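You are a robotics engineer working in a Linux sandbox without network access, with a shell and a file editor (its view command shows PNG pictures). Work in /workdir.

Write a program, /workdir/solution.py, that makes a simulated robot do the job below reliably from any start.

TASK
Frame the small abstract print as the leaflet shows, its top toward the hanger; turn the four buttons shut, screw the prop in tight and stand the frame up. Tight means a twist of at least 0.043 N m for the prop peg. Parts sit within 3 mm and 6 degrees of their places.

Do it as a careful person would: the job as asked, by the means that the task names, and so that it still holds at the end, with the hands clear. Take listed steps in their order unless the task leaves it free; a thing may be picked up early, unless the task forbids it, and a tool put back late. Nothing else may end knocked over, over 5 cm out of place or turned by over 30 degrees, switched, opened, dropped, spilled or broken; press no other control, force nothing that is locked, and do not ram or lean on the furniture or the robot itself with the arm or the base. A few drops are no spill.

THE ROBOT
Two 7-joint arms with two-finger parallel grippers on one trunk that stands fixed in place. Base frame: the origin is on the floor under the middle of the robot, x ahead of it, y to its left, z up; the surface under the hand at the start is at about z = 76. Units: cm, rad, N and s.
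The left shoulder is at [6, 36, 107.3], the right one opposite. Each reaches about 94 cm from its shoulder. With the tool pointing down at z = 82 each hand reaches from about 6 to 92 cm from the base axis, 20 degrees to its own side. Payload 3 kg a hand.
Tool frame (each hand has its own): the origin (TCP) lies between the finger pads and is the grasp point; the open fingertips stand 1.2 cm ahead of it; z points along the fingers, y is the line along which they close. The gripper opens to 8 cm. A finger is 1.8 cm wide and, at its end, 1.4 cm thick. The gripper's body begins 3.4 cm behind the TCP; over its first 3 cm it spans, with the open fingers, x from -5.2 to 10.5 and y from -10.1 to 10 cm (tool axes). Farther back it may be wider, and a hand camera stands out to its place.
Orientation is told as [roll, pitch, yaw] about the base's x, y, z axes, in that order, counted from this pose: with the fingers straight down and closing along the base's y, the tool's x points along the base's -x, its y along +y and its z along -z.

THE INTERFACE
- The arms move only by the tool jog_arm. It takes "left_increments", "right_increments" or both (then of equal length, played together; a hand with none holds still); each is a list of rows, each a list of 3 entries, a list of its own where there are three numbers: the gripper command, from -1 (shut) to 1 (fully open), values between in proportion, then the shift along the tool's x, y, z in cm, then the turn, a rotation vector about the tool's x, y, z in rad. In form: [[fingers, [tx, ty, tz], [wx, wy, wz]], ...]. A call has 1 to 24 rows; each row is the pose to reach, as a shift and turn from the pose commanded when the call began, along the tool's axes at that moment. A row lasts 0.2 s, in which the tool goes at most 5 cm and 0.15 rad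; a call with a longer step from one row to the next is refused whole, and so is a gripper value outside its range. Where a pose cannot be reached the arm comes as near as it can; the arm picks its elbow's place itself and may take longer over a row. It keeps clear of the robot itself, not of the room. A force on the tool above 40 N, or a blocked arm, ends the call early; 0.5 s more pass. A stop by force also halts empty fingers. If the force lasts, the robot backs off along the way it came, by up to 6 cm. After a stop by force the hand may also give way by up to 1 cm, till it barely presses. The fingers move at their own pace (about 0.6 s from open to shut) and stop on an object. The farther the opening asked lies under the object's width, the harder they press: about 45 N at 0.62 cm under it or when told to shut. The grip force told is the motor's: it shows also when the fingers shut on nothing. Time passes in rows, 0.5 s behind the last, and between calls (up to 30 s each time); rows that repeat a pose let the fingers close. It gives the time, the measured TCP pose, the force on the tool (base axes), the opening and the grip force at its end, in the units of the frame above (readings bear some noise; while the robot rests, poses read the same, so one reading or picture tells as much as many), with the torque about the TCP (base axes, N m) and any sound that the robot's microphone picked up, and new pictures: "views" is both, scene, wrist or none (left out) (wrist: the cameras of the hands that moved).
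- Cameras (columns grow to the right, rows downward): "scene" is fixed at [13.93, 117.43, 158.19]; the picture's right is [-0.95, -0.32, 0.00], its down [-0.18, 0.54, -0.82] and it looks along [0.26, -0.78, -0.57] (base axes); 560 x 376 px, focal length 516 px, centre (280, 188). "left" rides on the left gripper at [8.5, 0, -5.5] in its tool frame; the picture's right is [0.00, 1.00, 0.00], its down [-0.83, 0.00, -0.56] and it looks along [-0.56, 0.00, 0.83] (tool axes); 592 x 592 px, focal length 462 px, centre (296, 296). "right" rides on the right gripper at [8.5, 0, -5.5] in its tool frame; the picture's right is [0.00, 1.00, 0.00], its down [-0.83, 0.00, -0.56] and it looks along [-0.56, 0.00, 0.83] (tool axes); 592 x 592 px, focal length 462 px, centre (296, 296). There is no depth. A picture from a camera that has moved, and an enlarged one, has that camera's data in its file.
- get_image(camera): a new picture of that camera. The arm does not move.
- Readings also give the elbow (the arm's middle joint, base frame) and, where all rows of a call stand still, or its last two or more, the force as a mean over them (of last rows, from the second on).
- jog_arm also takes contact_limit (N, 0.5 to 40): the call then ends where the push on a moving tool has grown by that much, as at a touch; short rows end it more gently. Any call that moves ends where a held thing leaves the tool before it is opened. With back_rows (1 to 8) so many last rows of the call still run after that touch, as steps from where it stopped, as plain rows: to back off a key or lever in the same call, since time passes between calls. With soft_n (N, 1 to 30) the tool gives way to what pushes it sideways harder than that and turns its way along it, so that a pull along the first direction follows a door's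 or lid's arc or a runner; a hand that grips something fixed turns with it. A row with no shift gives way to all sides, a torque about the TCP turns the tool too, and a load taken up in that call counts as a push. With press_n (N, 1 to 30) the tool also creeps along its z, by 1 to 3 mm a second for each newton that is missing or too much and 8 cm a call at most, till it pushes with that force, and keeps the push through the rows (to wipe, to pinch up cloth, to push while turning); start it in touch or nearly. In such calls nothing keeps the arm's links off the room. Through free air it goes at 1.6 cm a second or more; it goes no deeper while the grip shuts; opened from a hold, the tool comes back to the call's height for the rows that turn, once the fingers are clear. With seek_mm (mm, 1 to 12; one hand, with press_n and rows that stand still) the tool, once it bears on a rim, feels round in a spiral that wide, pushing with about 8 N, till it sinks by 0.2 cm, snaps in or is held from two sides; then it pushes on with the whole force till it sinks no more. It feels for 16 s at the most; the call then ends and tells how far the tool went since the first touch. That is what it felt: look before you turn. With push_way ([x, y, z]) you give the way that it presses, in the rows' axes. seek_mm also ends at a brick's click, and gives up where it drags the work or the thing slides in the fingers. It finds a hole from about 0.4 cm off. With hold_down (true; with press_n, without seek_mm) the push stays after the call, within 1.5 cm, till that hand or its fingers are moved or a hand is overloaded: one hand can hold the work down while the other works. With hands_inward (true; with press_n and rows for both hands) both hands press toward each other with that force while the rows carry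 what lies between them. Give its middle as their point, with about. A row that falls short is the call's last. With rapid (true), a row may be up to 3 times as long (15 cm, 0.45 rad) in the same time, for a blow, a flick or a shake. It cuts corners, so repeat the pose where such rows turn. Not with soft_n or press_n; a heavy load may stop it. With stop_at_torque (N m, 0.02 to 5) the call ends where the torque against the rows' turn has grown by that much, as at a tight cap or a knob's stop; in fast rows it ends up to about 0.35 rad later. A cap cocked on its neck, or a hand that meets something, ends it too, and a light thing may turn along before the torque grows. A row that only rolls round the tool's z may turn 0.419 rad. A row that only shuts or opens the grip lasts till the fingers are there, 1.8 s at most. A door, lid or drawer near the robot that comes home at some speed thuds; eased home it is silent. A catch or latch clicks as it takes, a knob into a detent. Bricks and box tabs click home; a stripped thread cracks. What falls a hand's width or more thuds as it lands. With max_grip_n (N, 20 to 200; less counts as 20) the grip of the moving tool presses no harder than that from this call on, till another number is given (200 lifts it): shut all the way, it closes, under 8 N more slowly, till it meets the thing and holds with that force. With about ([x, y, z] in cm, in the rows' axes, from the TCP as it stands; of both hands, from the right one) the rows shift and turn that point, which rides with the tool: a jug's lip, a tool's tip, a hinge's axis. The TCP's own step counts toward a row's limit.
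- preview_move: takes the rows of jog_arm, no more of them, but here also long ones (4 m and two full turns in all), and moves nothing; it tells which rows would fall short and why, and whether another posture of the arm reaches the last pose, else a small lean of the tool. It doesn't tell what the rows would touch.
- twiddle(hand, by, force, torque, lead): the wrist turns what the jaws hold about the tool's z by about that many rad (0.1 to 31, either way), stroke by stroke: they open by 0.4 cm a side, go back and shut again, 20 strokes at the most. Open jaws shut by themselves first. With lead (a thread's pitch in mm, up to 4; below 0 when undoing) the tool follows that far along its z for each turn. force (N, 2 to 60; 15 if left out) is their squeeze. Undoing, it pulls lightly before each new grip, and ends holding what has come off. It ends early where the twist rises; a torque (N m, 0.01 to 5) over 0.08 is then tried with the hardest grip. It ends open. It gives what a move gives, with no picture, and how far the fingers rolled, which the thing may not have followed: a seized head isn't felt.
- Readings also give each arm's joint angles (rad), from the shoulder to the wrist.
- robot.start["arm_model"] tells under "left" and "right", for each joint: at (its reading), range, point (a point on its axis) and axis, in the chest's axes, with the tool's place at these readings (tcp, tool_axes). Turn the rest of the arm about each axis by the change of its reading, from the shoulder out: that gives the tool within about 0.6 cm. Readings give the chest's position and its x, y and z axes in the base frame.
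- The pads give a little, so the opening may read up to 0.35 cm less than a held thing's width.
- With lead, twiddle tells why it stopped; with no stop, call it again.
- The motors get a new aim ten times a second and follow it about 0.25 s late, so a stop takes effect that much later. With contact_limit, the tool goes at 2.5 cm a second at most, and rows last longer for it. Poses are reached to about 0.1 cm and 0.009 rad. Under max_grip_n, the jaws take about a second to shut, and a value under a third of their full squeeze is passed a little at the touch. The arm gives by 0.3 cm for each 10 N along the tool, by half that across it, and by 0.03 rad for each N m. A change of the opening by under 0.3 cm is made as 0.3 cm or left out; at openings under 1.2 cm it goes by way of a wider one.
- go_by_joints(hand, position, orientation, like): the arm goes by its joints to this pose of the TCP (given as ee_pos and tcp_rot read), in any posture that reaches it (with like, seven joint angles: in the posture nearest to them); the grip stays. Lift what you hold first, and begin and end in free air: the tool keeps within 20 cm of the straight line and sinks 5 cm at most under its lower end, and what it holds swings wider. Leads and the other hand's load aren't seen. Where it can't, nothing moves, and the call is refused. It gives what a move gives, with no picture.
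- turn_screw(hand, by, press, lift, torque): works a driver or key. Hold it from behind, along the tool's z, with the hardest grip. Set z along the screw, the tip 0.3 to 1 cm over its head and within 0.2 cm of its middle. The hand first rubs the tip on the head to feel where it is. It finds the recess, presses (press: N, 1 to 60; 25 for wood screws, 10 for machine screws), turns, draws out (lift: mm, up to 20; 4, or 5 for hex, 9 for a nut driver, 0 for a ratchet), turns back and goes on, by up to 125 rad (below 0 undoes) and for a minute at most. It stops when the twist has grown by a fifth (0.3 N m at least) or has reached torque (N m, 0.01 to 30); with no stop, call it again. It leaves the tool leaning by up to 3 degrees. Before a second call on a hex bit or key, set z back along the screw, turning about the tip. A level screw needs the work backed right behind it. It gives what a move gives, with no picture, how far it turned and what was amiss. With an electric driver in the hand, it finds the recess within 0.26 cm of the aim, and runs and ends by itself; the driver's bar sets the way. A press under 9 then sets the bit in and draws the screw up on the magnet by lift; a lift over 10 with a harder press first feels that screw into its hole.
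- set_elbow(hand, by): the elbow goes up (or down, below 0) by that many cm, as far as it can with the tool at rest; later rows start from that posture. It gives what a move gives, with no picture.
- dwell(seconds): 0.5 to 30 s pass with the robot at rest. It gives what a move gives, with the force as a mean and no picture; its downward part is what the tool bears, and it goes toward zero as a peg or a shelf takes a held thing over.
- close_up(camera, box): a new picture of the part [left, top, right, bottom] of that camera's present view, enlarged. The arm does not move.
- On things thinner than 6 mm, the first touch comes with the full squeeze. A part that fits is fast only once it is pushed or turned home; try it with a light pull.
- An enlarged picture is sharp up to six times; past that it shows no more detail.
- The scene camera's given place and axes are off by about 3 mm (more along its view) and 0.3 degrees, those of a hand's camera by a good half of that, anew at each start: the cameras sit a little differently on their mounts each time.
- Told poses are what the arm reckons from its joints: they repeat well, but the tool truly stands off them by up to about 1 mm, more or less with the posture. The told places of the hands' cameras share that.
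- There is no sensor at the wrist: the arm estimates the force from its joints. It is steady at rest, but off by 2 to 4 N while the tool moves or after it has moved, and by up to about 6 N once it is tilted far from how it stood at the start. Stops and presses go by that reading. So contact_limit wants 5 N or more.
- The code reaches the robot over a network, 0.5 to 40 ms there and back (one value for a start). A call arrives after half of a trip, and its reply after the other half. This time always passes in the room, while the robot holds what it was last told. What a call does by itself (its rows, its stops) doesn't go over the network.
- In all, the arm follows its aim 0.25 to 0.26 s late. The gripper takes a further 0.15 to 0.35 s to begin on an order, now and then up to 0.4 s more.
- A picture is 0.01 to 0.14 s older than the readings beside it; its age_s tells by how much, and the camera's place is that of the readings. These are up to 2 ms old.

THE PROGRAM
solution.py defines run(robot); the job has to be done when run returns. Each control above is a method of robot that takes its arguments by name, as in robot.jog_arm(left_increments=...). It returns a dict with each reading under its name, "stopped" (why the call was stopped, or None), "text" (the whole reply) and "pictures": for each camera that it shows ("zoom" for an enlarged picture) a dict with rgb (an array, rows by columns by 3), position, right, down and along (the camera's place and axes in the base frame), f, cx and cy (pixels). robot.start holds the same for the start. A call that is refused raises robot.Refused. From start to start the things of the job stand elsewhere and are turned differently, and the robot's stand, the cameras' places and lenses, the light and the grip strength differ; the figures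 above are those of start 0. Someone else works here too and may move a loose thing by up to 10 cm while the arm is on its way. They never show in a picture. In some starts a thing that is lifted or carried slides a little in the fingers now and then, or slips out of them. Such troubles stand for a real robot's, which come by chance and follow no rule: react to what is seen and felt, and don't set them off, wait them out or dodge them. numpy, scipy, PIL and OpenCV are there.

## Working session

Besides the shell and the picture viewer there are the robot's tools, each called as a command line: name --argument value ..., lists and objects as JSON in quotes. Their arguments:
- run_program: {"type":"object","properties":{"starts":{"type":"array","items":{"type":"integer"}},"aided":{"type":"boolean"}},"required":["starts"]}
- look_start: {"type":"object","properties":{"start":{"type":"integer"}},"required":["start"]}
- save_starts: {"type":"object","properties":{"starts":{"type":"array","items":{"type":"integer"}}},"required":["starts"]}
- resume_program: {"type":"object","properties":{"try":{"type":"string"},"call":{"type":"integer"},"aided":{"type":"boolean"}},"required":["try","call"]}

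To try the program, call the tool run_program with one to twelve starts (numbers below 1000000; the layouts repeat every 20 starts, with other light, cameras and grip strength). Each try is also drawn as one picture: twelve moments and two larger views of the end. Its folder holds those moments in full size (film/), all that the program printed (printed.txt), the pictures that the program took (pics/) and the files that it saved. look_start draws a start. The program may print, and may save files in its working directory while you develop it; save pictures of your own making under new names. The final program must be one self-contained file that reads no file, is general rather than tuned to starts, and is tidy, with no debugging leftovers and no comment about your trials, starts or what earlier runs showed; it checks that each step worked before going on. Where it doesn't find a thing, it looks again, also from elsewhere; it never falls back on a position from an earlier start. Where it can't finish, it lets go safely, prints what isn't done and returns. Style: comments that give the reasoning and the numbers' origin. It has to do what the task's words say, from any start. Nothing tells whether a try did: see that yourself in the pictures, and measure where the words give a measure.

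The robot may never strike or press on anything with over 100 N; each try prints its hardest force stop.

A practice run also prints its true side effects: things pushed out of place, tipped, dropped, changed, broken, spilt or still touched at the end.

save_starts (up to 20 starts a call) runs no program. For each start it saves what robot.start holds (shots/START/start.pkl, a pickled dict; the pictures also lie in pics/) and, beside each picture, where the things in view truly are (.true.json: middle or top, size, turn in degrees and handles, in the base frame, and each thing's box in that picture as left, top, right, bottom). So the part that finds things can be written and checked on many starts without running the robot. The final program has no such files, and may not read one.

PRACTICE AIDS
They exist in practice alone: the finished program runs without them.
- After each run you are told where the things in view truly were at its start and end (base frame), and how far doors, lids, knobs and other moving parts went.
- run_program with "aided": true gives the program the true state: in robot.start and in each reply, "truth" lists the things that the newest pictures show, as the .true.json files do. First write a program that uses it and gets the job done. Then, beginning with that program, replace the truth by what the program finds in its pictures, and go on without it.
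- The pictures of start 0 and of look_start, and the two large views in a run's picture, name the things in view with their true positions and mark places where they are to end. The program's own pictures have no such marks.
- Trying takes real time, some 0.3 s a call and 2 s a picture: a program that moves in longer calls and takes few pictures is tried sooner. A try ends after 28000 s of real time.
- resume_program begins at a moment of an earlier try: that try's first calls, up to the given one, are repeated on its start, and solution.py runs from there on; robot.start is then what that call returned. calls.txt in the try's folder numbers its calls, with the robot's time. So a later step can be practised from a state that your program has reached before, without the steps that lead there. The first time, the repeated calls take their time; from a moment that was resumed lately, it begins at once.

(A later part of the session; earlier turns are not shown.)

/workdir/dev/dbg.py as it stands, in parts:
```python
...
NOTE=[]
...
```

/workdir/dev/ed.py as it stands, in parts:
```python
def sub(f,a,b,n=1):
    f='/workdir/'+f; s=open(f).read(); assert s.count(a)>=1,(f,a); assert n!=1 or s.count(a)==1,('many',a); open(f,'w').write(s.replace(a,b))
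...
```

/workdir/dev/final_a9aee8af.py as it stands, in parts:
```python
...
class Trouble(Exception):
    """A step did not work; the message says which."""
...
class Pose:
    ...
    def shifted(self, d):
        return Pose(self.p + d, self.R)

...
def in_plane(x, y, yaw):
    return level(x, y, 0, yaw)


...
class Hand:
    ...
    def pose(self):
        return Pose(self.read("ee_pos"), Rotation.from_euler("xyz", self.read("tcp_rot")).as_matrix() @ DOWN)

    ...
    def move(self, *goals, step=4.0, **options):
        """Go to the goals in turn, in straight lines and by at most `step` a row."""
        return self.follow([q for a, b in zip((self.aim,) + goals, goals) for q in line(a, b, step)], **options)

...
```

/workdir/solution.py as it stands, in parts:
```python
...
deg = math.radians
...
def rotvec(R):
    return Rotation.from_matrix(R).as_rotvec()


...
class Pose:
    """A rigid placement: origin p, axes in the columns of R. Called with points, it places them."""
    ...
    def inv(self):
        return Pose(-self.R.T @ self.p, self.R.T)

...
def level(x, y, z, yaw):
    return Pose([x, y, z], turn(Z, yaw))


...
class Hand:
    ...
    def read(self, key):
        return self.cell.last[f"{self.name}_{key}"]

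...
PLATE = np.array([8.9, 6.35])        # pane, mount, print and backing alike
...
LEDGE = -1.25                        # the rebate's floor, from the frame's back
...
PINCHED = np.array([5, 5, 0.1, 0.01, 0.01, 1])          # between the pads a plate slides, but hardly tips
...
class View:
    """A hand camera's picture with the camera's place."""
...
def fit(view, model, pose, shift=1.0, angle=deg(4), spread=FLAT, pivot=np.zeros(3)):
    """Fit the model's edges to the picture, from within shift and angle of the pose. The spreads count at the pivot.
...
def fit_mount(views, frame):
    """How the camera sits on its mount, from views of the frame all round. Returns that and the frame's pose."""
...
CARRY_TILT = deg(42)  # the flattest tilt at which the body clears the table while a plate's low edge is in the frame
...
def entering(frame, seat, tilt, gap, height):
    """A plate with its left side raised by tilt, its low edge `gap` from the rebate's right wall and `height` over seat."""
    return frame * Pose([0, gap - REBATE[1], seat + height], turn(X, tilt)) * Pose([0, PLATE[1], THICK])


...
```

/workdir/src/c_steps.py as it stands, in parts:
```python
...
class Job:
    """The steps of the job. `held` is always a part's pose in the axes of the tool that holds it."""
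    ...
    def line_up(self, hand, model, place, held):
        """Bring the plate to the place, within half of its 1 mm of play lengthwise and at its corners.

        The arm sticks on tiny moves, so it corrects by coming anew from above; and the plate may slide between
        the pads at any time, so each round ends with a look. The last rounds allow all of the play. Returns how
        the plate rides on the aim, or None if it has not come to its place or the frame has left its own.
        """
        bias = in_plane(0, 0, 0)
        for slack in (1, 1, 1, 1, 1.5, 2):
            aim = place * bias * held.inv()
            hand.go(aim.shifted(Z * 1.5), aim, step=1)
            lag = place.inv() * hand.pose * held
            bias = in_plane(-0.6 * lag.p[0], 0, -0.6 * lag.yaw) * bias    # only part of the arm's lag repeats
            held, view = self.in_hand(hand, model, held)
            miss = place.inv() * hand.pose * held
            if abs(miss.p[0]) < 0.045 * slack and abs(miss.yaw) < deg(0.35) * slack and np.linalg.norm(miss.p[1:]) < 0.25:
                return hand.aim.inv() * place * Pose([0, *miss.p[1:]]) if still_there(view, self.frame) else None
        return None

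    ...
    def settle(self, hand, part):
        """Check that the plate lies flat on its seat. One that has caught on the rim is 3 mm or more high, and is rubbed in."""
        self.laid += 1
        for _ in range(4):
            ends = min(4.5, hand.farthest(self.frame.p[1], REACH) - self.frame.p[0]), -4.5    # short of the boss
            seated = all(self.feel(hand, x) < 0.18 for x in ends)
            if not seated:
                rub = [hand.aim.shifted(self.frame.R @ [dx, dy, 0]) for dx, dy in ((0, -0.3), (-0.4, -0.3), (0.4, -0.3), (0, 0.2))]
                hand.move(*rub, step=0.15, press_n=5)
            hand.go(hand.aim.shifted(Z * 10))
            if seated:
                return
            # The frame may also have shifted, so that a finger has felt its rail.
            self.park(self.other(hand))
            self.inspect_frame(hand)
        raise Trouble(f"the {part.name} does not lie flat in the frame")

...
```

```bash
cd /workdir && python3 - <<'E'
from PIL import Image
a=Image.open('runs/070_start108/pics/136_zoom.png').convert('RGB'); b=Image.open('runs/072_start108/pics/140_zoom.png').convert('RGB')
print(a.size)
c=Image.open('runs/065_start108/pics/127_right.png').convert('RGB').crop((130,200,460,450)).resize(a.size,Image.BICUBIC)
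d=Image.open('runs/065_start108/pics/131_right.png').convert('RGB').crop((130,200,460,450)).resize(a.size,Image.BICUBIC)
w,h=a.size
W=Image.new('RGB',(2*w,2*h)); 
for i,im in enumerate((c,d,a,b)): W.paste(im,((i%2)*w,(i//2)*h))
W.save('/tmp/m.png')
E
sed -n 280,568p solution.py
```

```text
(592, 592)
class View:
    """A hand camera's picture with the camera's place."""

    def __init__(self, picture, mount_error):
        self.rgb = picture["rgb"].astype(np.float32)
        self.f, self.centre = picture["f"], np.array([picture["cx"], picture["cy"]])
        self.told = Pose(picture["position"], np.array([picture[k] for k in ("right", "down", "along")]).T)
        self.camera = self.told * mount_error

    def project(self, points, camera=None):
        q = (camera or self.camera).inv()(points)
        return self.centre + self.f * q[..., :2] / np.maximum(q[..., 2:], 1e-3)

    def sample(self, pixels):
        """Colours at the pixels; NaN outside the picture. OpenCV counts from the first pixel's middle."""
        grid = (pixels - 0.5).astype(np.float32).reshape(-1, pixels.shape[-2], 2)
        colours = cv2.remap(self.rgb, grid, None, cv2.INTER_LINEAR, borderValue=[np.nan] * 3)
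        return colours.reshape(pixels.shape[:-1] + (3,))

    def colour(self, pose, middle, half):
        """The mean colour of a rectangle on a part's face."""
        ticks = np.linspace(-1, 1, 9)
        spots = np.stack(np.meshgrid(ticks * half[0], ticks * half[1], [0]), -1)[:, :, 0] + middle
        return self.sample(self.project(pose(spots))).mean((0, 1))

    def coolness(self, pose, middle, half):
        colour = self.colour(pose, middle, half)
        return colour @ COOL / colour.sum()


# A model tells, for an eye in the part's own axes, the pieces of edge that show: (middle, half run, normal, tint).
def sides(half):
    """For each side of a rectangle: its middle, its outward normal and half its run."""
    for axis in (0, 1):
        for sign in (1, -1):
            out = np.eye(3)[axis] * sign
            yield out * half[axis], out, np.eye(3)[1 - axis] * half[1 - axis]


def pieces(middle, out, run, tint):
    """An edge cut into pieces of about 2 cm, less 0.5 cm at each corner, so that a hidden stretch spoils only its own."""
    length = np.linalg.norm(run) - 0.5
    n = max(2, round(length))
    return [(middle + unit(run) * length * (2 * i + 1 - n) / n, unit(run) * length / n, out, tint) for i in range(n)]


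def outline(half, eye, tint, hole=False):
    """The edges of a plate that show against the background: where a side face shows, its far edge."""
    edges = []
    for middle, out, run in sides(half):
        out = -out if hole else out
        face_shows = (eye - middle) @ out > 0
        lower = face_shows == (eye[2] > 0)
        edges += pieces(middle - Z * THICK * lower, out, run, tint)
    return edges


def cool_edges(eye):
    return outline(PLATE, eye, COOL)


def plain_edges(eye):
    return outline(PLATE, eye, ANY)


def mount_edges(eye):
    return outline(PLATE, eye, BRIGHT) + outline(WINDOW, eye, COOL, hole=True)


def backing_edges(eye):
    """Its upper face's outline, less the end that the hand hides and the 4 cm beside the hanger, which is yellower still."""
    edges = [piece for middle, out, run in sides(PLATE) if out[0] < 1 for piece in pieces(middle, out, run, YELLOW)]
    return [edge for edge in edges if np.linalg.norm(edge[0] + X * PLATE[0]) > 2]


def full_frame_edges(eye):
    """The outer edge of the frame's back: lighter than a side face, bluer than the table."""
    return [piece for middle, out, run in sides(FRAME)
            for piece in pieces(middle, out, run, BRIGHT if (eye - middle) @ out > 0 else COOL)]


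def frame_edges(eye):
    """The same, with the rebate's rim where its wall shows."""
    walls = [(middle, -out, run) for middle, out, run in sides(REBATE) if (eye - middle) @ out < 0]
    return full_frame_edges(eye) + [piece for wall in walls for piece in pieces(*wall, BRIGHT)]


def flank_edges(eye):
    """The front and back edges of the frame's side faces that show."""
    faces = [(middle, run) for middle, out, run in sides(FRAME) if (eye - middle) @ out > 0]
    return [piece for middle, run in faces for z, out in ((0, Z), (-FRAME_DEPTH, -Z))
            for piece in pieces(middle + Z * z, out, run, COOL)]


def shank_edges(eye):
    """The two sides of the dark peg's lower half, which the fingers leave free. Its origin is the tip of its thread."""
    across = unit(np.cross(Z, eye))
    return [piece for out in (across, -across) for piece in pieces(out * PEG_RADIUS + Z * 2.8, out, Z * 2.3, -BRIGHT)]


def peg_edges(eye):
    """The sides and the round top of the peg where it sticks out of its block."""
    across, ball = unit(np.cross(Z, eye)), Z * (PEG_LENGTH - PEG_RADIUS)
    up = unit(np.cross(eye - ball, across))
    edges = [piece for out in (across, -across) for piece in pieces(out * PEG_RADIUS + Z * 5.3, out, Z * 2.8, -BRIGHT)]
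    for a in np.linspace(-1, 1, 5):
        out, run = up * math.cos(a) + across * math.sin(a), across * math.cos(a) - up * math.sin(a)
        edges.append((ball + out * PEG_RADIUS, run * 0.08, out, -BRIGHT))
    return edges


def boss_edges(eye):
    """The dark boss's outline: its top's rim on the far side, its foot on the near one."""
    outs = [turn(Z, a) @ X for a in np.arange(16) * math.pi / 8]
    return [(out * BOSS_RADIUS - Z * BOSS_HEIGHT * (out @ eye > 0), np.cross(Z, out) * 0.12, out, -BRIGHT) for out in outs]


# flank: how far a side face may seem to stick out; turn: how far round the search goes.
Part = namedtuple("Part", "name edges half tint flank turn")
THE_FRAME = Part("frame", frame_edges, FRAME, COOL, 1.2, deg(90))
THE_FULL_FRAME = THE_FRAME._replace(edges=full_frame_edges)
THE_PANE = Part("pane", cool_edges, PLATE, COOL, 0, deg(30))
THE_MOUNT = Part("window mount", mount_edges, PLATE, COOL, 0, deg(30))
THE_PRINT = Part("print", cool_edges, PLATE, COOL, 0, deg(30))
THE_BACKING = Part("backing", plain_edges, PLATE, YELLOW, 0, deg(30))


class Edges:
    """A part's edges as one view should show them, and the picture's answer up to `reach` px across each piece."""

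    STEP = 0.5   # px between samples across an edge

    def __init__(self, view, model, pose, reach):
        self.view = view
        middle, run, out, tint = map(np.array, zip(*model(pose.inv()(view.camera.p))))
        self.points, self.out = middle, out
        self.pixels = view.project(pose(middle))
        spots = view.project(pose(middle[:, None] + run[:, None] * np.linspace(-0.9, 0.9, 14)[:, None]))
        way = spots[:, -1] - spots[:, 0]
        normal = way[:, ::-1] * [1, -1] / np.linalg.norm(way, axis=1, keepdims=True)
        self.normal = normal * np.sign(np.sum(normal * (view.project(pose(middle + out * 0.1)) - self.pixels), 1))[:, None]
        self.offsets = np.arange(-reach, reach + 0.01, self.STEP)
        # The step is taken over 2 px, the width of a blurred edge, and as a share of the brightness there.
        across = np.arange(-reach - 1, reach + 1.01, self.STEP)
        profile = view.sample(spots[:, :, None] + self.normal[:, None, None] * across[:, None]).mean(1)
        step = (profile[:, :-4] - profile[:, 4:]) / (np.nan_to_num(profile).mean((1, 2))[:, None, None] + 20)
        tinted = np.maximum(np.sum(step * tint[:, None], 2), 0)
        self.answer = np.nan_to_num(np.where(tint.any(1)[:, None], tinted, np.linalg.norm(step, axis=2)))

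    def shift(self, pose, camera=None):
        """How far each piece has moved across itself, in px, with the part at this pose."""
        return np.sum((self.view.project(pose(self.points), camera) - self.pixels) * self.normal, 1)

    def peaks(self):
        """Where each piece's strongest answer lies (the top of a parabola), and a weight that is 0 without a clear edge."""
        rows, k = np.arange(len(self.answer)), np.argmax(self.answer[:, 1:-1], 1) + 1
        a, b, c = (self.answer[rows, k + i] for i in (-1, 0, 1))
        clear = (b >= a) & (b >= c) & (b > 0.025)    # grain gives about 0.01, a good edge 0.08 and more
        where = self.offsets[k] + self.STEP * (a - c) / np.minimum(2 * (a - 2 * b + c), -1e-9)
        return np.where(clear, where, 0), clear * np.minimum(b / 0.08, 1)


def sweep(view, model, pose, shift, angle):
    """The best pose on a grid of shifts and turns in the part's own plane."""
    scale = view.f / np.linalg.norm(view.camera.p - pose.p)
    edges = Edges(view, model, pose, math.ceil(scale * (shift + 10 * angle)) + 2)    # a corner is about 10 cm out
    slope = np.array([edges.shift(pose * in_plane(*d)) for d in np.eye(3) * 0.01]) / 0.01
    s, a = np.linspace(-shift, shift, 31), np.linspace(-angle, angle, 25)
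    grid = np.stack(np.meshgrid(s, s, a), -1).reshape(-1, 3)
    index = np.clip(np.rint((grid @ slope - edges.offsets[0]) / edges.STEP).astype(int), 0, len(edges.offsets) - 1)
    # The root keeps one strong edge from outvoting several faint ones.
    score = np.sqrt(edges.answer)[np.arange(len(edges.answer)), index].sum(1)
    return pose * in_plane(*grid[np.argmax(score)])


def fit(view, model, pose, shift=1.0, angle=deg(4), spread=FLAT, pivot=np.zeros(3)):
    """Fit the model's edges to the picture, from within shift and angle of the pose. The spreads count at the pivot.

    Returns the pose and, for each side (the ends first), the share of its pieces that lie within 1 px of an edge.
    """
    while shift > 0.25:    # about 3 px, from where least squares can take over
        pose = sweep(view, model, pose, shift, angle)
        shift, angle = shift / 3, angle / 3
    v = np.zeros(7)        # the six freedoms and the swell, each in units of its spread

    def moved(v):
        return pose * Pose(pivot) * nudge(v[:6] * spread) * Pose(-pivot)
    for reach in (3, 2.5, 2.5):
        edges = Edges(view, model, moved(v), reach)
        where, weight = edges.peaks()

        def misfit(v):
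            return edges.shift(moved(v)) + v[6] * SWELL - where
        v = least_squares(lambda v: np.r_[misfit(v) * weight / GRAIN, v], v, loss="soft_l1").x
    hit = (weight > 0) & (np.abs(misfit(v)) < 1)
    side = np.argmax(edges.out @ np.array([X, -X, Y, -Y]).T, 1)
    return moved(v), np.array([hit[side == k].mean() for k in np.unique(side)])


def fit_loosely(view, model, pose):
    """A fit for a camera that is not yet calibrated: things may seem up to 1 cm nearer or farther than they are."""
    fits = [fit(view, model, pose.shifted(Z * dz), spread=LOOSE) for dz in (0, 0.6, -0.6)]
    return max(fits, key=lambda found: found[1].sum())


def sound(hits):
    """A true fit has nearly all pieces on edges, but one side may be hidden; a false one has under half."""
    return np.sort(hits)[1:].mean() >= 0.75 and np.sort(hits)[1] >= 0.55


def still_there(view, frame):
    """Whether a piece of an end and of a long side of the frame, half hidden under a hand, show where they should."""
    pose, hits = fit(view, full_frame_edges, frame, 0)
    return hits.reshape(2, 2).max(1).min() > 0.2 and close(pose, frame, 0.2, deg(1.5))


def search(view, part, around, reach):
    """The part's rough pose within reach of `around`: where each half of each side differs from what lies outside it."""
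    cell, margin = 0.25, 56    # the margin, 14 cm, holds the largest part and the strips outside it
    n = round(reach / cell)
    ticks = np.arange(-n - margin, n + margin + 1) * cell
    grid = np.stack(np.meshgrid(ticks, ticks, [0], indexing="ij"), -1)[:, :, 0]
    best = (-np.inf, around)
    for yaw in np.arange(-part.turn, part.turn + 0.01, deg(3)):
        pose = around * in_plane(0, 0, yaw)
        colours = view.sample(view.project(pose(grid)))
        shade = np.nan_to_num(colours @ part.tint / (colours.sum(2) + 30)).astype(np.float32)
        steps = []
        for middle, out, run in sides(part.half):
            # Strips 0.75 cm wide and 0.6 cm from the edge fit on the frame's 1.55 cm rails and the mount's border.
            mean = cv2.blur(shade, np.rint(np.abs(out * 0.75 + run * 0.8) / cell).astype(int)[1::-1].tolist())
            for at in (middle - run / 2, middle + run / 2):
                (a, b, _), (c, d, _) = (np.rint((at + out * w) / cell).astype(int) + margin for w in (-0.6, part.flank + 0.6))
                steps.append(mean[a:a + 2 * n + 1, b:b + 2 * n + 1] - mean[c:c + 2 * n + 1, d:d + 2 * n + 1])
        # The weakest of the eight steps counts extra, so that a corner of some larger sheet does not win.
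        score = np.sqrt(np.maximum(steps, 0)).mean(0) + np.sqrt(np.maximum(np.min(steps, 0), 0))
        i, j = np.unravel_index(np.argmax(score), score.shape)
        if score[i, j] > best[0]:
            best = score[i, j], pose * in_plane((i - n) * cell, (j - n) * cell, 0)
    return best[1]


def find_peg(view, around, reach):
    """The peg's pose within reach of `around`, and the share of its edges that show.

    It is first sought as a line that is darker than what lies to both sides of it and beyond its top.
    """
    ticks = np.arange(-reach, reach + 0.01, 0.2)
    axes = around + np.stack(np.meshgrid(ticks, ticks, np.linspace(2.8, 8, 9)), -1).reshape(-1, 9, 3)
    across = unit(np.cross(Z, view.camera.p - around))
    onward = unit(np.cross(view.camera.p - around, across))
    left, middle, right, beyond = (view.sample(view.project(axes + d)).sum(2) + 30 for d in (-across, 0, across, onward * 0.8))
    darker = np.nan_to_num(1 - np.c_[middle / np.minimum(left, right), np.repeat(middle[:, -1:] / beyond[:, -1:], 3, 1)])
    waist = axes[np.argmax(np.sqrt(np.maximum(darker, 0)).mean(1)), 4]
    # Its hole lets it lean by some 5 degrees.
    guesses = [Pose(waist, turn(Y, deg(lean))) * Pose(Z * (around[2] - waist[2])) for lean in (0, -4, 4)]
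    fits = [fit(view, peg_edges, guess, 0.5, 0, LEANING) for guess in guesses]
    return max(((pose, hits.mean()) for pose, hits in fits), key=lambda found: found[1])


def best_supported(view, model, poses):
    """Of the poses, the one whose edges show best within 4 px, and the share of its pieces that do."""
    peaks = [Edges(view, model, pose, 4).peaks() for pose in poses]
    shares = [np.mean(weight * (1 - np.abs(where) / 12)) for where, weight in peaks]
    return poses[np.argmax(shares)], max(shares)


def check_arrow(view, picture):
    """The dark arrow on the print's back has the barbs of its head 2.5 cm from the middle, toward the top."""
    top, bottom = (view.colour(picture, [x, 1.5, 0], [0.3, 0.3]).sum() for x in (-2.5, 2.5))
    if top > 0.8 * bottom:
        raise Trouble("the arrow on the print does not point to the hanger")


def fit_mount(views, frame):
    """How the camera sits on its mount, from views of the frame all round. Returns that and the frame's pose."""
    seen = [Edges(view, frame_edges, fit_loosely(view, frame_edges, frame)[0], 2) for view in views]
    peaks = [edges.peaks() for edges in seen]
    # The mount is told to about 1.5 mm (more along the view) and 0.2 degrees, each pose of the arm to about 0.3 mm.
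    spread = np.r_[0.15, 0.15, 0.35, [deg(0.2)] * 3]
    arm_spread = np.repeat([0.03, deg(0.03)], 3)

    def misfit(v):
        """v holds the mount's error (6), the frame's place (3), the swell (1) and the arm's error at each view (6)."""
        mount, pose = nudge(v[:6] * spread), frame * in_plane(*v[6:9])
        parts = [v[:6], v[9:]]
        for edges, (where, weight), arm in zip(seen, peaks, v[10:].reshape(-1, 6) * arm_spread):
            parts.append((edges.shift(pose, edges.view.told * mount * nudge(arm)) + v[9] * SWELL - where) * weight / GRAIN)
        return np.concatenate(parts)
```

View /tmp/m.png

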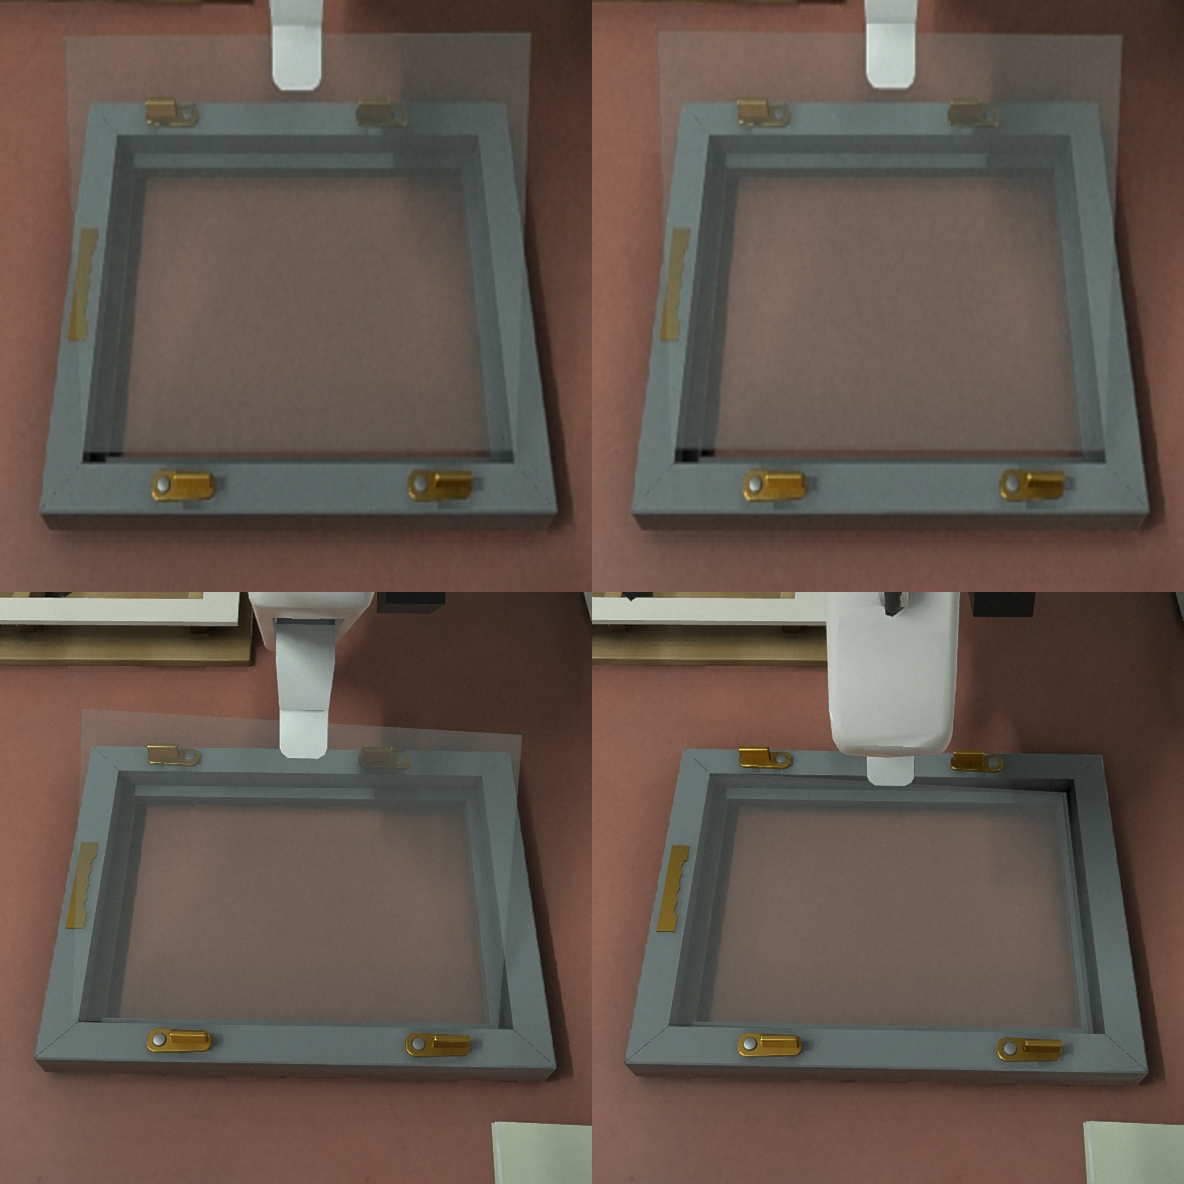

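```bash
cd /workdir && cat runs/065_start108/pics/131_right.json; echo; cat > /tmp/refit.py <<'E'
import json,sys,glob
exec(open('/workdir/solution.py').read())
from PIL import Image
np.set_printoptions(precision=3,suppress=True,linewidth=200)
def load(d,n,m=Pose([0,0,0])):
    j=json.load(open(f'{d}/pics/{n}.json')); j['rgb']=np.array(Image.open(f'{d}/pics/{n}.png').convert('RGB'))
    return View(j,m)
def ps(p): return '%s rv %s'%(p.p,np.degrees(rotvec(p.R)))
for d,cal,fr,pn in (('/workdir/runs/065_start108',None,'121_right',['124_right','127_right','131_right']),('/workdir/runs/067_start108',None,'119_right',['122_right','126_right'])):
    rs=[p.split('/')[-1][:-4] for p in sorted(glob.glob(d+'/pics/*_right.png'))]
    print(rs[:12])
    cal=rs[3:7]
    m,f=fit_mount([load(d,n) for n in cal],level(55.7,5.1,78.2,deg(1)))
    print('mount',ps(m),'frame',ps(f))
    frame,h=fit(load(d,fr,m),frame_edges,level(53.5,3.2,78.2,0)); print('frame',ps(frame),h)
    for k,n in enumerate(pn):
        v=load(d,n,m)
        g=entering(frame,LEDGE,CARRY_TILT,0.45,6 if k==0 else 0.5-LEDGE)
        for reach in (0.25,0.8,2):
            p,h=fit(v,cool_edges,g,reach,deg(5)*reach,PINCHED,np.array([0,PLATE[1],0]))
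            miss=g.inv()*p
            print(n,reach,ps(miss),h,'low corners',frame.inv()(p([[-PLATE[0],-PLATE[1],0],[PLATE[0],-PLATE[1],0]])).round(2).tolist())
E
python3 /tmp/refit.py
```

```text
{"position": [53.48, -14.84, 111.15], "right": [1.0, -0.0024, 0.0011], "down": [-0.0015, -0.8517, -0.5241], "along": [0.0021, 0.5241, -0.8517], "f": 462.2, "cx": 296.0, "cy": 296.0, "age_s": 0.021}
['000_right', '019_right', '034_right', '038_right', '041_right', '045_right', '049_right', '121_right', '124_right', '127_right', '131_right', '168_right']
mount [-0.057  0.048 -0.317] rv [ 0.181  0.025 -0.003] frame [55.776  5.02  78.2  ] rv [0.    0.    1.051]
frame [53.526  3.179 78.2  ] rv [-0.     0.    -0.062] [1.  1.  0.9 1. ]
124_right 0.25 [0.075 0.033 0.003] rv [ 0.299 -0.135 -0.145] [1.    1.    0.625 0.875] low corners [[-8.84, -6.13, 4.97], [8.96, -6.19, 4.97]]
124_right 0.8 [ 0.111  0.062 -0.047] rv [-0.042  0.753 -0.469] [1.    0.833 1.    0.875] low corners [[-8.84, -6.15, 5.12], [8.96, -6.1, 4.85]]
124_right 2 [ 0.11   0.062 -0.046] rv [-0.044  0.74  -0.47 ] [1.    0.833 1.    0.875] low corners [[-8.84, -6.15, 5.12], [8.96, -6.1, 4.85]]
127_right 0.25 [-0.017 -0.02   0.078] rv [ 0.641 -0.793  0.437] [0.5   0.667 1.    1.   ] low corners [[-8.87, -6.19, 0.58], [8.93, -6.25, 0.85]]
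127_right 0.8 [-0.017 -0.017  0.084] rv [ 0.579 -0.809  0.425] [0.5   0.667 1.    1.   ] low corners [[-8.87, -6.19, 0.59], [8.93, -6.26, 0.86]]
127_right 2 [ 0.009 -2.044  0.061] rv [-0.539 -0.072  0.085] [0.333 0.5   1.    1.   ] low corners [[-8.88, -7.8, -0.57], [8.92, -7.8, -0.54]]
131_right 0.25 [-0.035  0.006 -0.007] rv [ 0.1    0.113 -0.263] [0.5   0.667 1.    1.   ] low corners [[-8.96, -6.17, 0.75], [8.84, -6.2, 0.67]]
131_right 0.8 [-0.034  0.006 -0.007] rv [ 0.105  0.117 -0.263] [0.5   0.667 1.    1.   ] low corners [[-8.96, -6.17, 0.75], [8.84, -6.2, 0.67]]
131_right 2 [-0.016 -2.035  0.072] rv [-0.942  0.272 -0.002] [0.333 0.5   0.875 1.   ] low corners [[-8.92, -7.86, -0.48], [8.88, -7.8, -0.54]]
['000_right', '018_right', '033_right', '036_right', '040_right', '044_right', '047_right', '119_right', '122_right', '126_right', '151_right', '154_right']
mount [-0.057  0.05  -0.308] rv [0.194 0.029 0.02 ] frame [55.772  5.007 78.2  ] rv [0.    0.    1.022]
frame [53.482  3.187 78.2  ] rv [-0.     0.    -0.025] [1.  1.  0.9 1. ]
122_right 0.25 [ 0.127  0.097 -0.042] rv [-0.207  0.745 -0.429] [1.    0.833 0.875 0.875] low corners [[-8.82, -6.14, 5.15], [8.98, -6.09, 4.89]]
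122_right 0.8 [ 0.13   0.097 -0.041] rv [-0.205  0.807 -0.43 ] [1.    0.833 0.875 0.875] low corners [[-8.82, -6.15, 5.16], [8.98, -6.08, 4.89]]
122_right 2 [ 0.131  0.097 -0.038] rv [-0.21   0.822 -0.436] [1.    0.833 1.    0.875] low corners [[-8.82, -6.15, 5.17], [8.98, -6.08, 4.89]]
126_right 0.25 [-0.024 -0.023  0.007] rv [ 0.579 -0.434  0.245] [0.5   0.667 1.    1.   ] low corners [[-8.9, -6.16, 0.59], [8.9, -6.2, 0.74]]
126_right 0.8 [-0.023 -0.023  0.005] rv [ 0.578 -0.43   0.243] [0.5   0.667 1.    1.   ] low corners [[-8.9, -6.16, 0.59], [8.9, -6.2, 0.74]]
126_right 2 [-0.011 -2.026  0.074] rv [-0.816 -0.396  0.093] [0.333 0.5   0.875 1.   ] low corners [[-8.9, -7.79, -0.57], [8.9, -7.85, -0.45]]
```

```bash
cd /workdir && cp -r src dev/src_ctx10a && python3 - <<'E'
exec(open('/workdir/dev/ed.py').read())
sub(C,'''            miss = place.inv() * hand.pose * held
            if abs(miss.p[0]) < 0.045 * slack and abs(miss.yaw) < deg(0.35) * slack and np.linalg.norm(miss.p[1:]) < 0.25:
''','''            miss = place.inv() * hand.pose * held
            along = max(abs(miss.p[0]), abs(miss(-Y * PLATE[1])[0]))    # shift and turn add up at the low edge, which goes in first
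            if along < 0.045 * slack and abs(miss.yaw) < deg(0.35) * slack and np.linalg.norm(miss.p[1:]) < 0.25:
''')
sub(C,'''                rub = [hand.aim.shifted(self.frame.R @ [dx, dy, 0]) for dx, dy in ((0, -0.3), (-0.4, -0.3), (0.4, -0.3), (0, 0.2))]
                hand.move(*rub, step=0.15, press_n=5)
''','''                # Aimed 2 mm low, the tips press with 7 N, and they do not follow the plate when it sinks in.
                rub = (0, 0), (0, -0.3), (-0.4, -0.3), (0.4, -0.3), (0, 0.2)
                hand.move(*[hand.pose.shifted(self.frame.R @ [dx, dy, -0.2]) for dx, dy in rub], step=0.15)
''')
E
cat > dev/catch.py <<'E'

# ---- dev: set each plate off lengthwise so that it catches on the rim; stop after the backing
_lu0=Job.line_up
def _off(self,hand,model,place,held):
    k=int(abs(self.cell.robot.start['right_ee_pos'][0])*100)
    s=(1 if (k>>self.laid)&1 else -1)*0.22
    r=_lu0(self,hand,model,place*in_plane(s,0,0),held)
    NOTE.append('|off%+.2f'%s)
    return None if r is None else r*in_plane(-s,0,0)
Job.line_up=_off
def _end(self): raise Trouble('end of test')
Job.turn_buttons=_end
E
dev/b.sh catch && python3 dev/lint.py | tail -5; diff dev/src_ctx10a/c_steps.py src/c_steps.py
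```

```text
unused pickle
local unused backing_edges {'eye'}
local unused _lu {'m', 'hand', 'place'}
self calls not methods: {'frame'}
lines 1389 longest 202
353c353,354
<             if abs(miss.p[0]) < 0.045 * slack and abs(miss.yaw) < deg(0.35) * slack and np.linalg.norm(miss.p[1:]) < 0.25:
---
>             along = max(abs(miss.p[0]), abs(miss(-Y * PLATE[1])[0]))    # shift and turn add up at the low edge, which goes in first
>             if along < 0.045 * slack and abs(miss.yaw) < deg(0.35) * slack and np.linalg.norm(miss.p[1:]) < 0.25:
420,421c421,423
<                 rub = [hand.aim.shifted(self.frame.R @ [dx, dy, 0]) for dx, dy in ((0, -0.3), (-0.4, -0.3), (0.4, -0.3), (0, 0.2))]
<                 hand.move(*rub, step=0.15, press_n=5)
---
>                 # Aimed 2 mm low, the tips press with 7 N, and they do not follow the plate when it sinks in.
>                 rub = (0, 0), (0, -0.3), (-0.4, -0.3), (0.4, -0.3), (0, 0.2)
>                 hand.move(*[hand.pose.shifted(self.frame.R @ [dx, dy, -0.2]) for dx, dy in rub], step=0.15)
```

run_program --starts '[108,111,116,103]' --aided true

```text
start 108: the program ran to its end; ended at 480 s after 274 calls; force stops 0; side effects: none; picture: runs/073_start108/film.png
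truly, at the start (base frame, cm): small photo frame middle [55.7, 5.1, 77.1], turned -89.0 degrees; small pane middle [41.5, 41.6, 78.7], turned -91.0 degrees; window mount middle [41.3, 25.6, 78.7], turned -91.0 degrees; small abstract print middle [40.8, -18.6, 78.7], turned -89.0 degrees; small backing board middle [41.2, -34.6, 79.2], turned 91.0 degrees; prop peg middle [53.7, -26.2, 80.7], turned -89.0 degrees; lower left turn button middle [49.5, 12.2, 78.6], turned to 0.0 degrees (shut 0.0, open 180.0); upper left turn button middle [60.0, 12.4, 78.6], turned to 0.0 degrees (shut 0.0, open 180.0); lower right turn button middle [51.8, -2.1, 78.6], turned to 0.0 degrees (shut 0.0, open 180.0); checked cloth middle [64.9, -33.2, 76.6], its own corners [[71.4, -37.8, 76.5], [73.1, -40.6, 76.3], [73.6, -40.0, 76.1], [65.2, -32.1, 77.0]], 26% lying open; spray bottle trigger middle [57.4, 48.6, 98.5], turned to -0.0 degrees (shut 0.0, open 20.0); print board middle [43.5, -26.5, 77.6], turned -89.0 degrees; pane board middle [41.4, 33.6, 77.3], turned -91.0 degrees; upper right turn button middle [62.3, -1.9, 78.6], turned to 0.0 degrees (shut 0.0, open 180.0); spray bottle middle [58.0, 45.0, 89.5], turned -80.0 degrees; dry-wipe marker middle [62.6, 34.6, 76.9], turned -108.0 degrees
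truly, at the end (base frame, cm): small photo frame middle [40.7, 1.4, 77.1], turned 88.0 degrees; small abstract print middle [40.6, 1.3, 77.7], turned -92.0 degrees; small backing board middle [40.6, 1.3, 78.5], turned 88.0 degrees; prop peg middle [53.7, -26.2, 80.7], turned -89.0 degrees; spray bottle trigger middle [57.4, 48.6, 98.5], turned to -0.0 degrees (shut 0.0, open 20.0); spray bottle middle [58.0, 45.0, 89.5], turned -80.0 degrees; pane board middle [41.4, 33.6, 77.3], turned -91.0 degrees
truly, parts that move: lower left turn button turns from 0 (shut) to 180 (open) degrees: 0 at the start, 0 to 0 on the way, 0 at the end; upper left turn button turns from 0 (shut) to 180 (open) degrees: 0 at the start, 0 to 0 on the way, 0 at the end; lower right turn button turns from 0 (shut) to 180 (open) degrees: 0 at the start, 0 to 0 on the way, 0 at the end; spray bottle trigger turns from 0 (shut) to 20 (open) degrees: -0 at the start, -0 to -0 on the way, -0 at the end; upper right turn button turns from 0 (shut) to 180 (open) degrees: 0 at the start, 0 to 0 on the way, 0 at the end; left table drawer slides from 0 (shut) to 340 (open) mm: 0 at the start, 0 to 0 on the way, 0 at the end; right table drawer slides from 0 (shut) to 340 (open) mm: 0 at the start, 0 to 0 on the way, 0 at the end
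Stopped: end of test. Not done: the buttons, the peg, standing the frame up.
draw(0.0 0.7) pinch1.40  |off-0.22 0.34 0.00 -0.02  |off+0.22 0.75 -0.01 0.01 draw(-1.1 0.7) pinch1.45 ih(0.3 0.0)  |off-0.22 0.59 -0.02 -0.03  |off-0.22 0.09 0.32 -0.02 0.01

start 111: the program ran to its end; ended at 513 s after 301 calls; force stops 0; side effects: none; picture: runs/073_start111/film.png
truly, at the start (base frame, cm): small photo frame middle [50.0, 1.7, 77.1], turned 97.0 degrees; small pane middle [41.0, 36.7, 78.7], turned -87.0 degrees; window mount middle [41.8, 20.7, 78.7], turned -87.0 degrees; small abstract print middle [41.3, -21.6, 78.7], turned -92.0 degrees; small backing board middle [40.7, -37.6, 79.2], turned 88.0 degrees; prop peg middle [53.6, -29.9, 80.7], turned -92.0 degrees; print board middle [43.5, -29.7, 77.6], turned -92.0 degrees; upper left turn button middle [46.4, -6.0, 78.6], turned to 0.0 degrees (shut 0.0, open 180.0); spray bottle trigger middle [57.4, 43.6, 98.5], turned to -0.0 degrees (shut 0.0, open 20.0); lower left turn button middle [56.8, -4.7, 78.6], turned to 0.0 degrees (shut 0.0, open 180.0); lower right turn button middle [53.1, 9.3, 78.6], turned to 0.0 degrees (shut 0.0, open 180.0); framing leaflet middle [80.1, 6.2, 88.4], turned -91.0 degrees; checked cloth middle [64.9, -38.2, 76.6], its own corners [[71.4, -42.8, 76.5], [73.1, -45.6, 76.3], [73.6, -45.0, 76.1], [65.2, -37.1, 77.0]], 26% lying open; spray bottle middle [58.0, 40.0, 89.5], turned -80.0 degrees; upper right turn button middle [42.7, 8.0, 78.6], turned to 0.0 degrees (shut 0.0, open 180.0); marker cap middle [67.5, 28.0, 76.9], turned -108.0 degrees
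truly, at the end (base frame, cm): small photo frame middle [40.6, -1.0, 77.1], turned 90.0 degrees; window mount middle [40.7, -0.9, 78.0], turned -91.0 degrees; small abstract print middle [40.6, -0.9, 78.3], turned -90.0 degrees; small backing board middle [41.1, -0.6, 79.3], turned 88.0 degrees; prop peg middle [53.6, -29.9, 80.7], turned -92.0 degrees; spray bottle trigger middle [57.4, 43.6, 98.5], turned to -0.0 degrees (shut 0.0, open 20.0); spray bottle middle [58.0, 40.0, 89.5], turned -80.0 degrees
truly, parts that move: upper left turn button turns from 0 (shut) to 180 (open) degrees: 0 at the start, 0 to 0 on the way, 0 at the end; spray bottle trigger turns from 0 (shut) to 20 (open) degrees: -0 at the start, -0 to -0 on the way, -0 at the end; lower left turn button turns from 0 (shut) to 180 (open) degrees: 0 at the start, 0 to 0 on the way, 0 at the end; lower right turn button turns from 0 (shut) to 180 (open) degrees: 0 at the start, 0 to 0 on the way, 0 at the end; upper right turn button turns from 0 (shut) to 180 (open) degrees: 0 at the start, 0 to 0 on the way, 0 at the end; left table drawer slides from 0 (shut) to 340 (open) mm: 0 at the start, 0 to 0 on the way, 0 at the end; right table drawer slides from 0 (shut) to 340 (open) mm: 0 at the start, 0 to 0 on the way, 0 at the end
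Stopped: the backing does not lie flat in the frame. Not done: the backing, the buttons, the peg, standing the frame up.
draw(-0.0 0.7) pinch1.43  |off-0.22 0.45 0.08 0.10  |off+0.22 0.85 0.08 0.10 draw(-1.3 0.7) pinch1.48  |off+0.22 0.92 0.62 0.09 0.06  |off-0.22 0.91 0.86 0.71 0.68

start 116: the program ran to its end; ended at 502 s after 294 calls; force stops 0; side effects: none; picture: runs/073_start116/film.png
truly, at the start (base frame, cm): small photo frame middle [56.0, 17.3, 77.1], turned 90.0 degrees; small pane middle [45.9, 53.1, 78.7], turned -87.0 degrees; window mount middle [46.9, 37.2, 78.7], turned -87.0 degrees; small abstract print middle [45.7, 0.1, 78.7], turned -89.0 degrees; small backing board middle [45.9, -15.9, 79.2], turned 91.0 degrees; prop peg middle [58.5, -7.6, 80.7], turned -89.0 degrees; upper left turn button middle [51.5, 10.1, 78.6], turned to 0.0 degrees (shut 0.0, open 180.0); print board middle [48.3, -7.9, 77.6], turned -89.0 degrees; lower left turn button middle [62.0, 10.1, 78.6], turned to 0.0 degrees (shut 0.0, open 180.0); spray bottle trigger middle [62.4, 63.6, 98.5], turned to -0.0 degrees (shut 0.0, open 20.0); upper right turn button middle [49.6, 24.6, 78.6], turned to 0.0 degrees (shut 0.0, open 180.0); lower right turn button middle [60.1, 24.5, 78.6], turned to 0.0 degrees (shut 0.0, open 180.0); pane board middle [46.4, 45.2, 77.3], turned -87.0 degrees; spray bottle middle [63.0, 60.0, 89.5], turned -80.0 degrees; checked cloth middle [69.9, -18.2, 76.6], its own corners [[76.4, -22.8, 76.5], [78.1, -25.6, 76.3], [78.6, -25.0, 76.1], [70.2, -17.1, 77.0]], 26% lying open; dry-wipe marker middle [67.6, 49.6, 76.9], turned -108.0 degrees
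truly, at the end (base frame, cm): small photo frame middle [45.4, 17.2, 77.1], turned 93.0 degrees; small abstract print middle [45.3, 17.3, 77.7], turned -86.0 degrees; small backing board middle [45.5, 17.2, 78.5], turned 93.0 degrees; prop peg middle [58.5, -7.6, 80.7], turned -89.0 degrees; spray bottle trigger middle [62.4, 63.6, 98.5], turned to -0.0 degrees (shut 0.0, open 20.0); pane board middle [46.4, 45.2, 77.3], turned -87.0 degrees; spray bottle middle [63.0, 60.0, 89.5], turned -80.0 degrees
truly, parts that move: upper left turn button turns from 0 (shut) to 180 (open) degrees: 0 at the start, 0 to 0 on the way, 0 at the end; lower left turn button turns from 0 (shut) to 180 (open) degrees: 0 at the start, 0 to 0 on the way, 0 at the end; spray bottle trigger turns from 0 (shut) to 20 (open) degrees: -0 at the start, -0 to -0 on the way, -0 at the end; upper right turn button turns from 0 (shut) to 180 (open) degrees: 0 at the start, 0 to 0 on the way, 0 at the end; lower right turn button turns from 0 (shut) to 180 (open) degrees: 0 at the start, 0 to 0 on the way, 0 at the end; left table drawer slides from 0 (shut) to 340 (open) mm: 0 at the start, 0 to 0 on the way, 0 at the end; right table drawer slides from 0 (shut) to 340 (open) mm: 0 at the start, 0 to 0 on the way, 0 at the end
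28 SHORT right [ 57.   17.4 104.2] [ 52.9  17.3 109.2]  can: row 5 (row 5: the arm is stretched; short by 2.9 cm and 0.035 rad)']
275 SHORT left [ 35.   12.  116.7] [ 40.8  25.5 107.1] can: row 6 (row 6: the arm would meet the other arm; short by 0.6 cm and 0.035 rad)']
Stopped: end of test. Not done: the buttons, the peg, standing the frame up.
draw(-0.0 0.7) pinch1.41  |off+0.22 1.02 1.02 0.05 0.05  |off-0.22 0.29 0.01 0.01 draw(-0.7 0.7) pinch1.42 REFUSED  |off-0.22 0.18 0.01 0.02  |off+0.22 0.31 REFUSED 0.00 0.00

start 103: the program ran to its end; ended at 428 s after 245 calls; force stops 0; side effects: none; picture: runs/073_start103/film.png
truly, at the start (base frame, cm): small photo frame middle [65.6, 4.6, 77.1], turned 91.0 degrees; small pane middle [57.3, 38.8, 78.7], turned -92.0 degrees; window mount middle [56.7, 22.8, 78.7], turned -92.0 degrees; small abstract print middle [57.2, -18.0, 78.7], turned -90.0 degrees; small backing board middle [57.3, -34.0, 79.2], turned 90.0 degrees; prop peg middle [69.9, -26.0, 80.7], turned -90.0 degrees; upper right turn button middle [58.9, 11.6, 78.6], turned to 0.0 degrees (shut 0.0, open 180.0); pane board middle [57.0, 30.8, 77.3], turned -92.0 degrees; lower right turn button middle [69.4, 11.9, 78.6], turned to 0.0 degrees (shut 0.0, open 180.0); spray bottle trigger middle [72.4, 48.6, 98.5], turned to -0.0 degrees (shut 0.0, open 20.0); print board middle [59.7, -25.9, 77.6], turned -90.0 degrees; spray bottle middle [73.0, 45.0, 89.5], turned -80.0 degrees; upper left turn button middle [61.2, -2.7, 78.6], turned to 0.0 degrees (shut 0.0, open 180.0); dry-wipe marker middle [77.6, 34.6, 76.9], turned -108.0 degrees; left table drawer middle [64.7, 19.0, 67.1], slid to 0.0 (shut 0.0, open 34.0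); lower left turn button middle [71.7, -2.5, 78.6], turned to 0.0 degrees (shut 0.0, open 180.0)
truly, at the end (base frame, cm): small photo frame middle [69.7, 1.6, 77.1], turned 89.0 degrees; window mount middle [69.8, 1.5, 77.4], turned -91.0 degrees; small abstract print middle [70.7, 1.7, 78.0], turned -91.0 degrees; small backing board middle [57.3, -34.0, 79.2], turned 90.0 degrees; prop peg middle [69.9, -26.0, 80.7], turned -90.0 degrees; spray bottle trigger middle [72.4, 48.6, 98.5], turned to -0.0 degrees (shut 0.0, open 20.0)
truly, parts that move: upper right turn button turns from 0 (shut) to 180 (open) degrees: 0 at the start, 0 to 0 on the way, 0 at the end; lower right turn button turns from 0 (shut) to 180 (open) degrees: 0 at the start, 0 to 0 on the way, 0 at the end; spray bottle trigger turns from 0 (shut) to 20 (open) degrees: -0 at the start, -0 to -0 on the way, -0 at the end; upper left turn button turns from 0 (shut) to 180 (open) degrees: 0 at the start, 0 to 0 on the way, 0 at the end; left table drawer slides from 0 (shut) to 340 (open) mm: 0 at the start, 0 to 0 on the way, 0 at the end; lower left turn button turns from 0 (shut) to 180 (open) degrees: 0 at the start, 0 to 0 on the way, 0 at the end
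Stopped: the print does not lie flat in the frame. Not done: the print, the backing, the buttons, the peg, standing the frame up.
draw(0.0 0.7) draw(0.0 0.3) pinch1.42  |off-0.22 0.36 0.01 0.02  |off+0.22 0.77 -0.01 0.02 draw(-1.2 0.7) pinch1.42  |off+0.22 0.64 0.48 0.48 0.49
```

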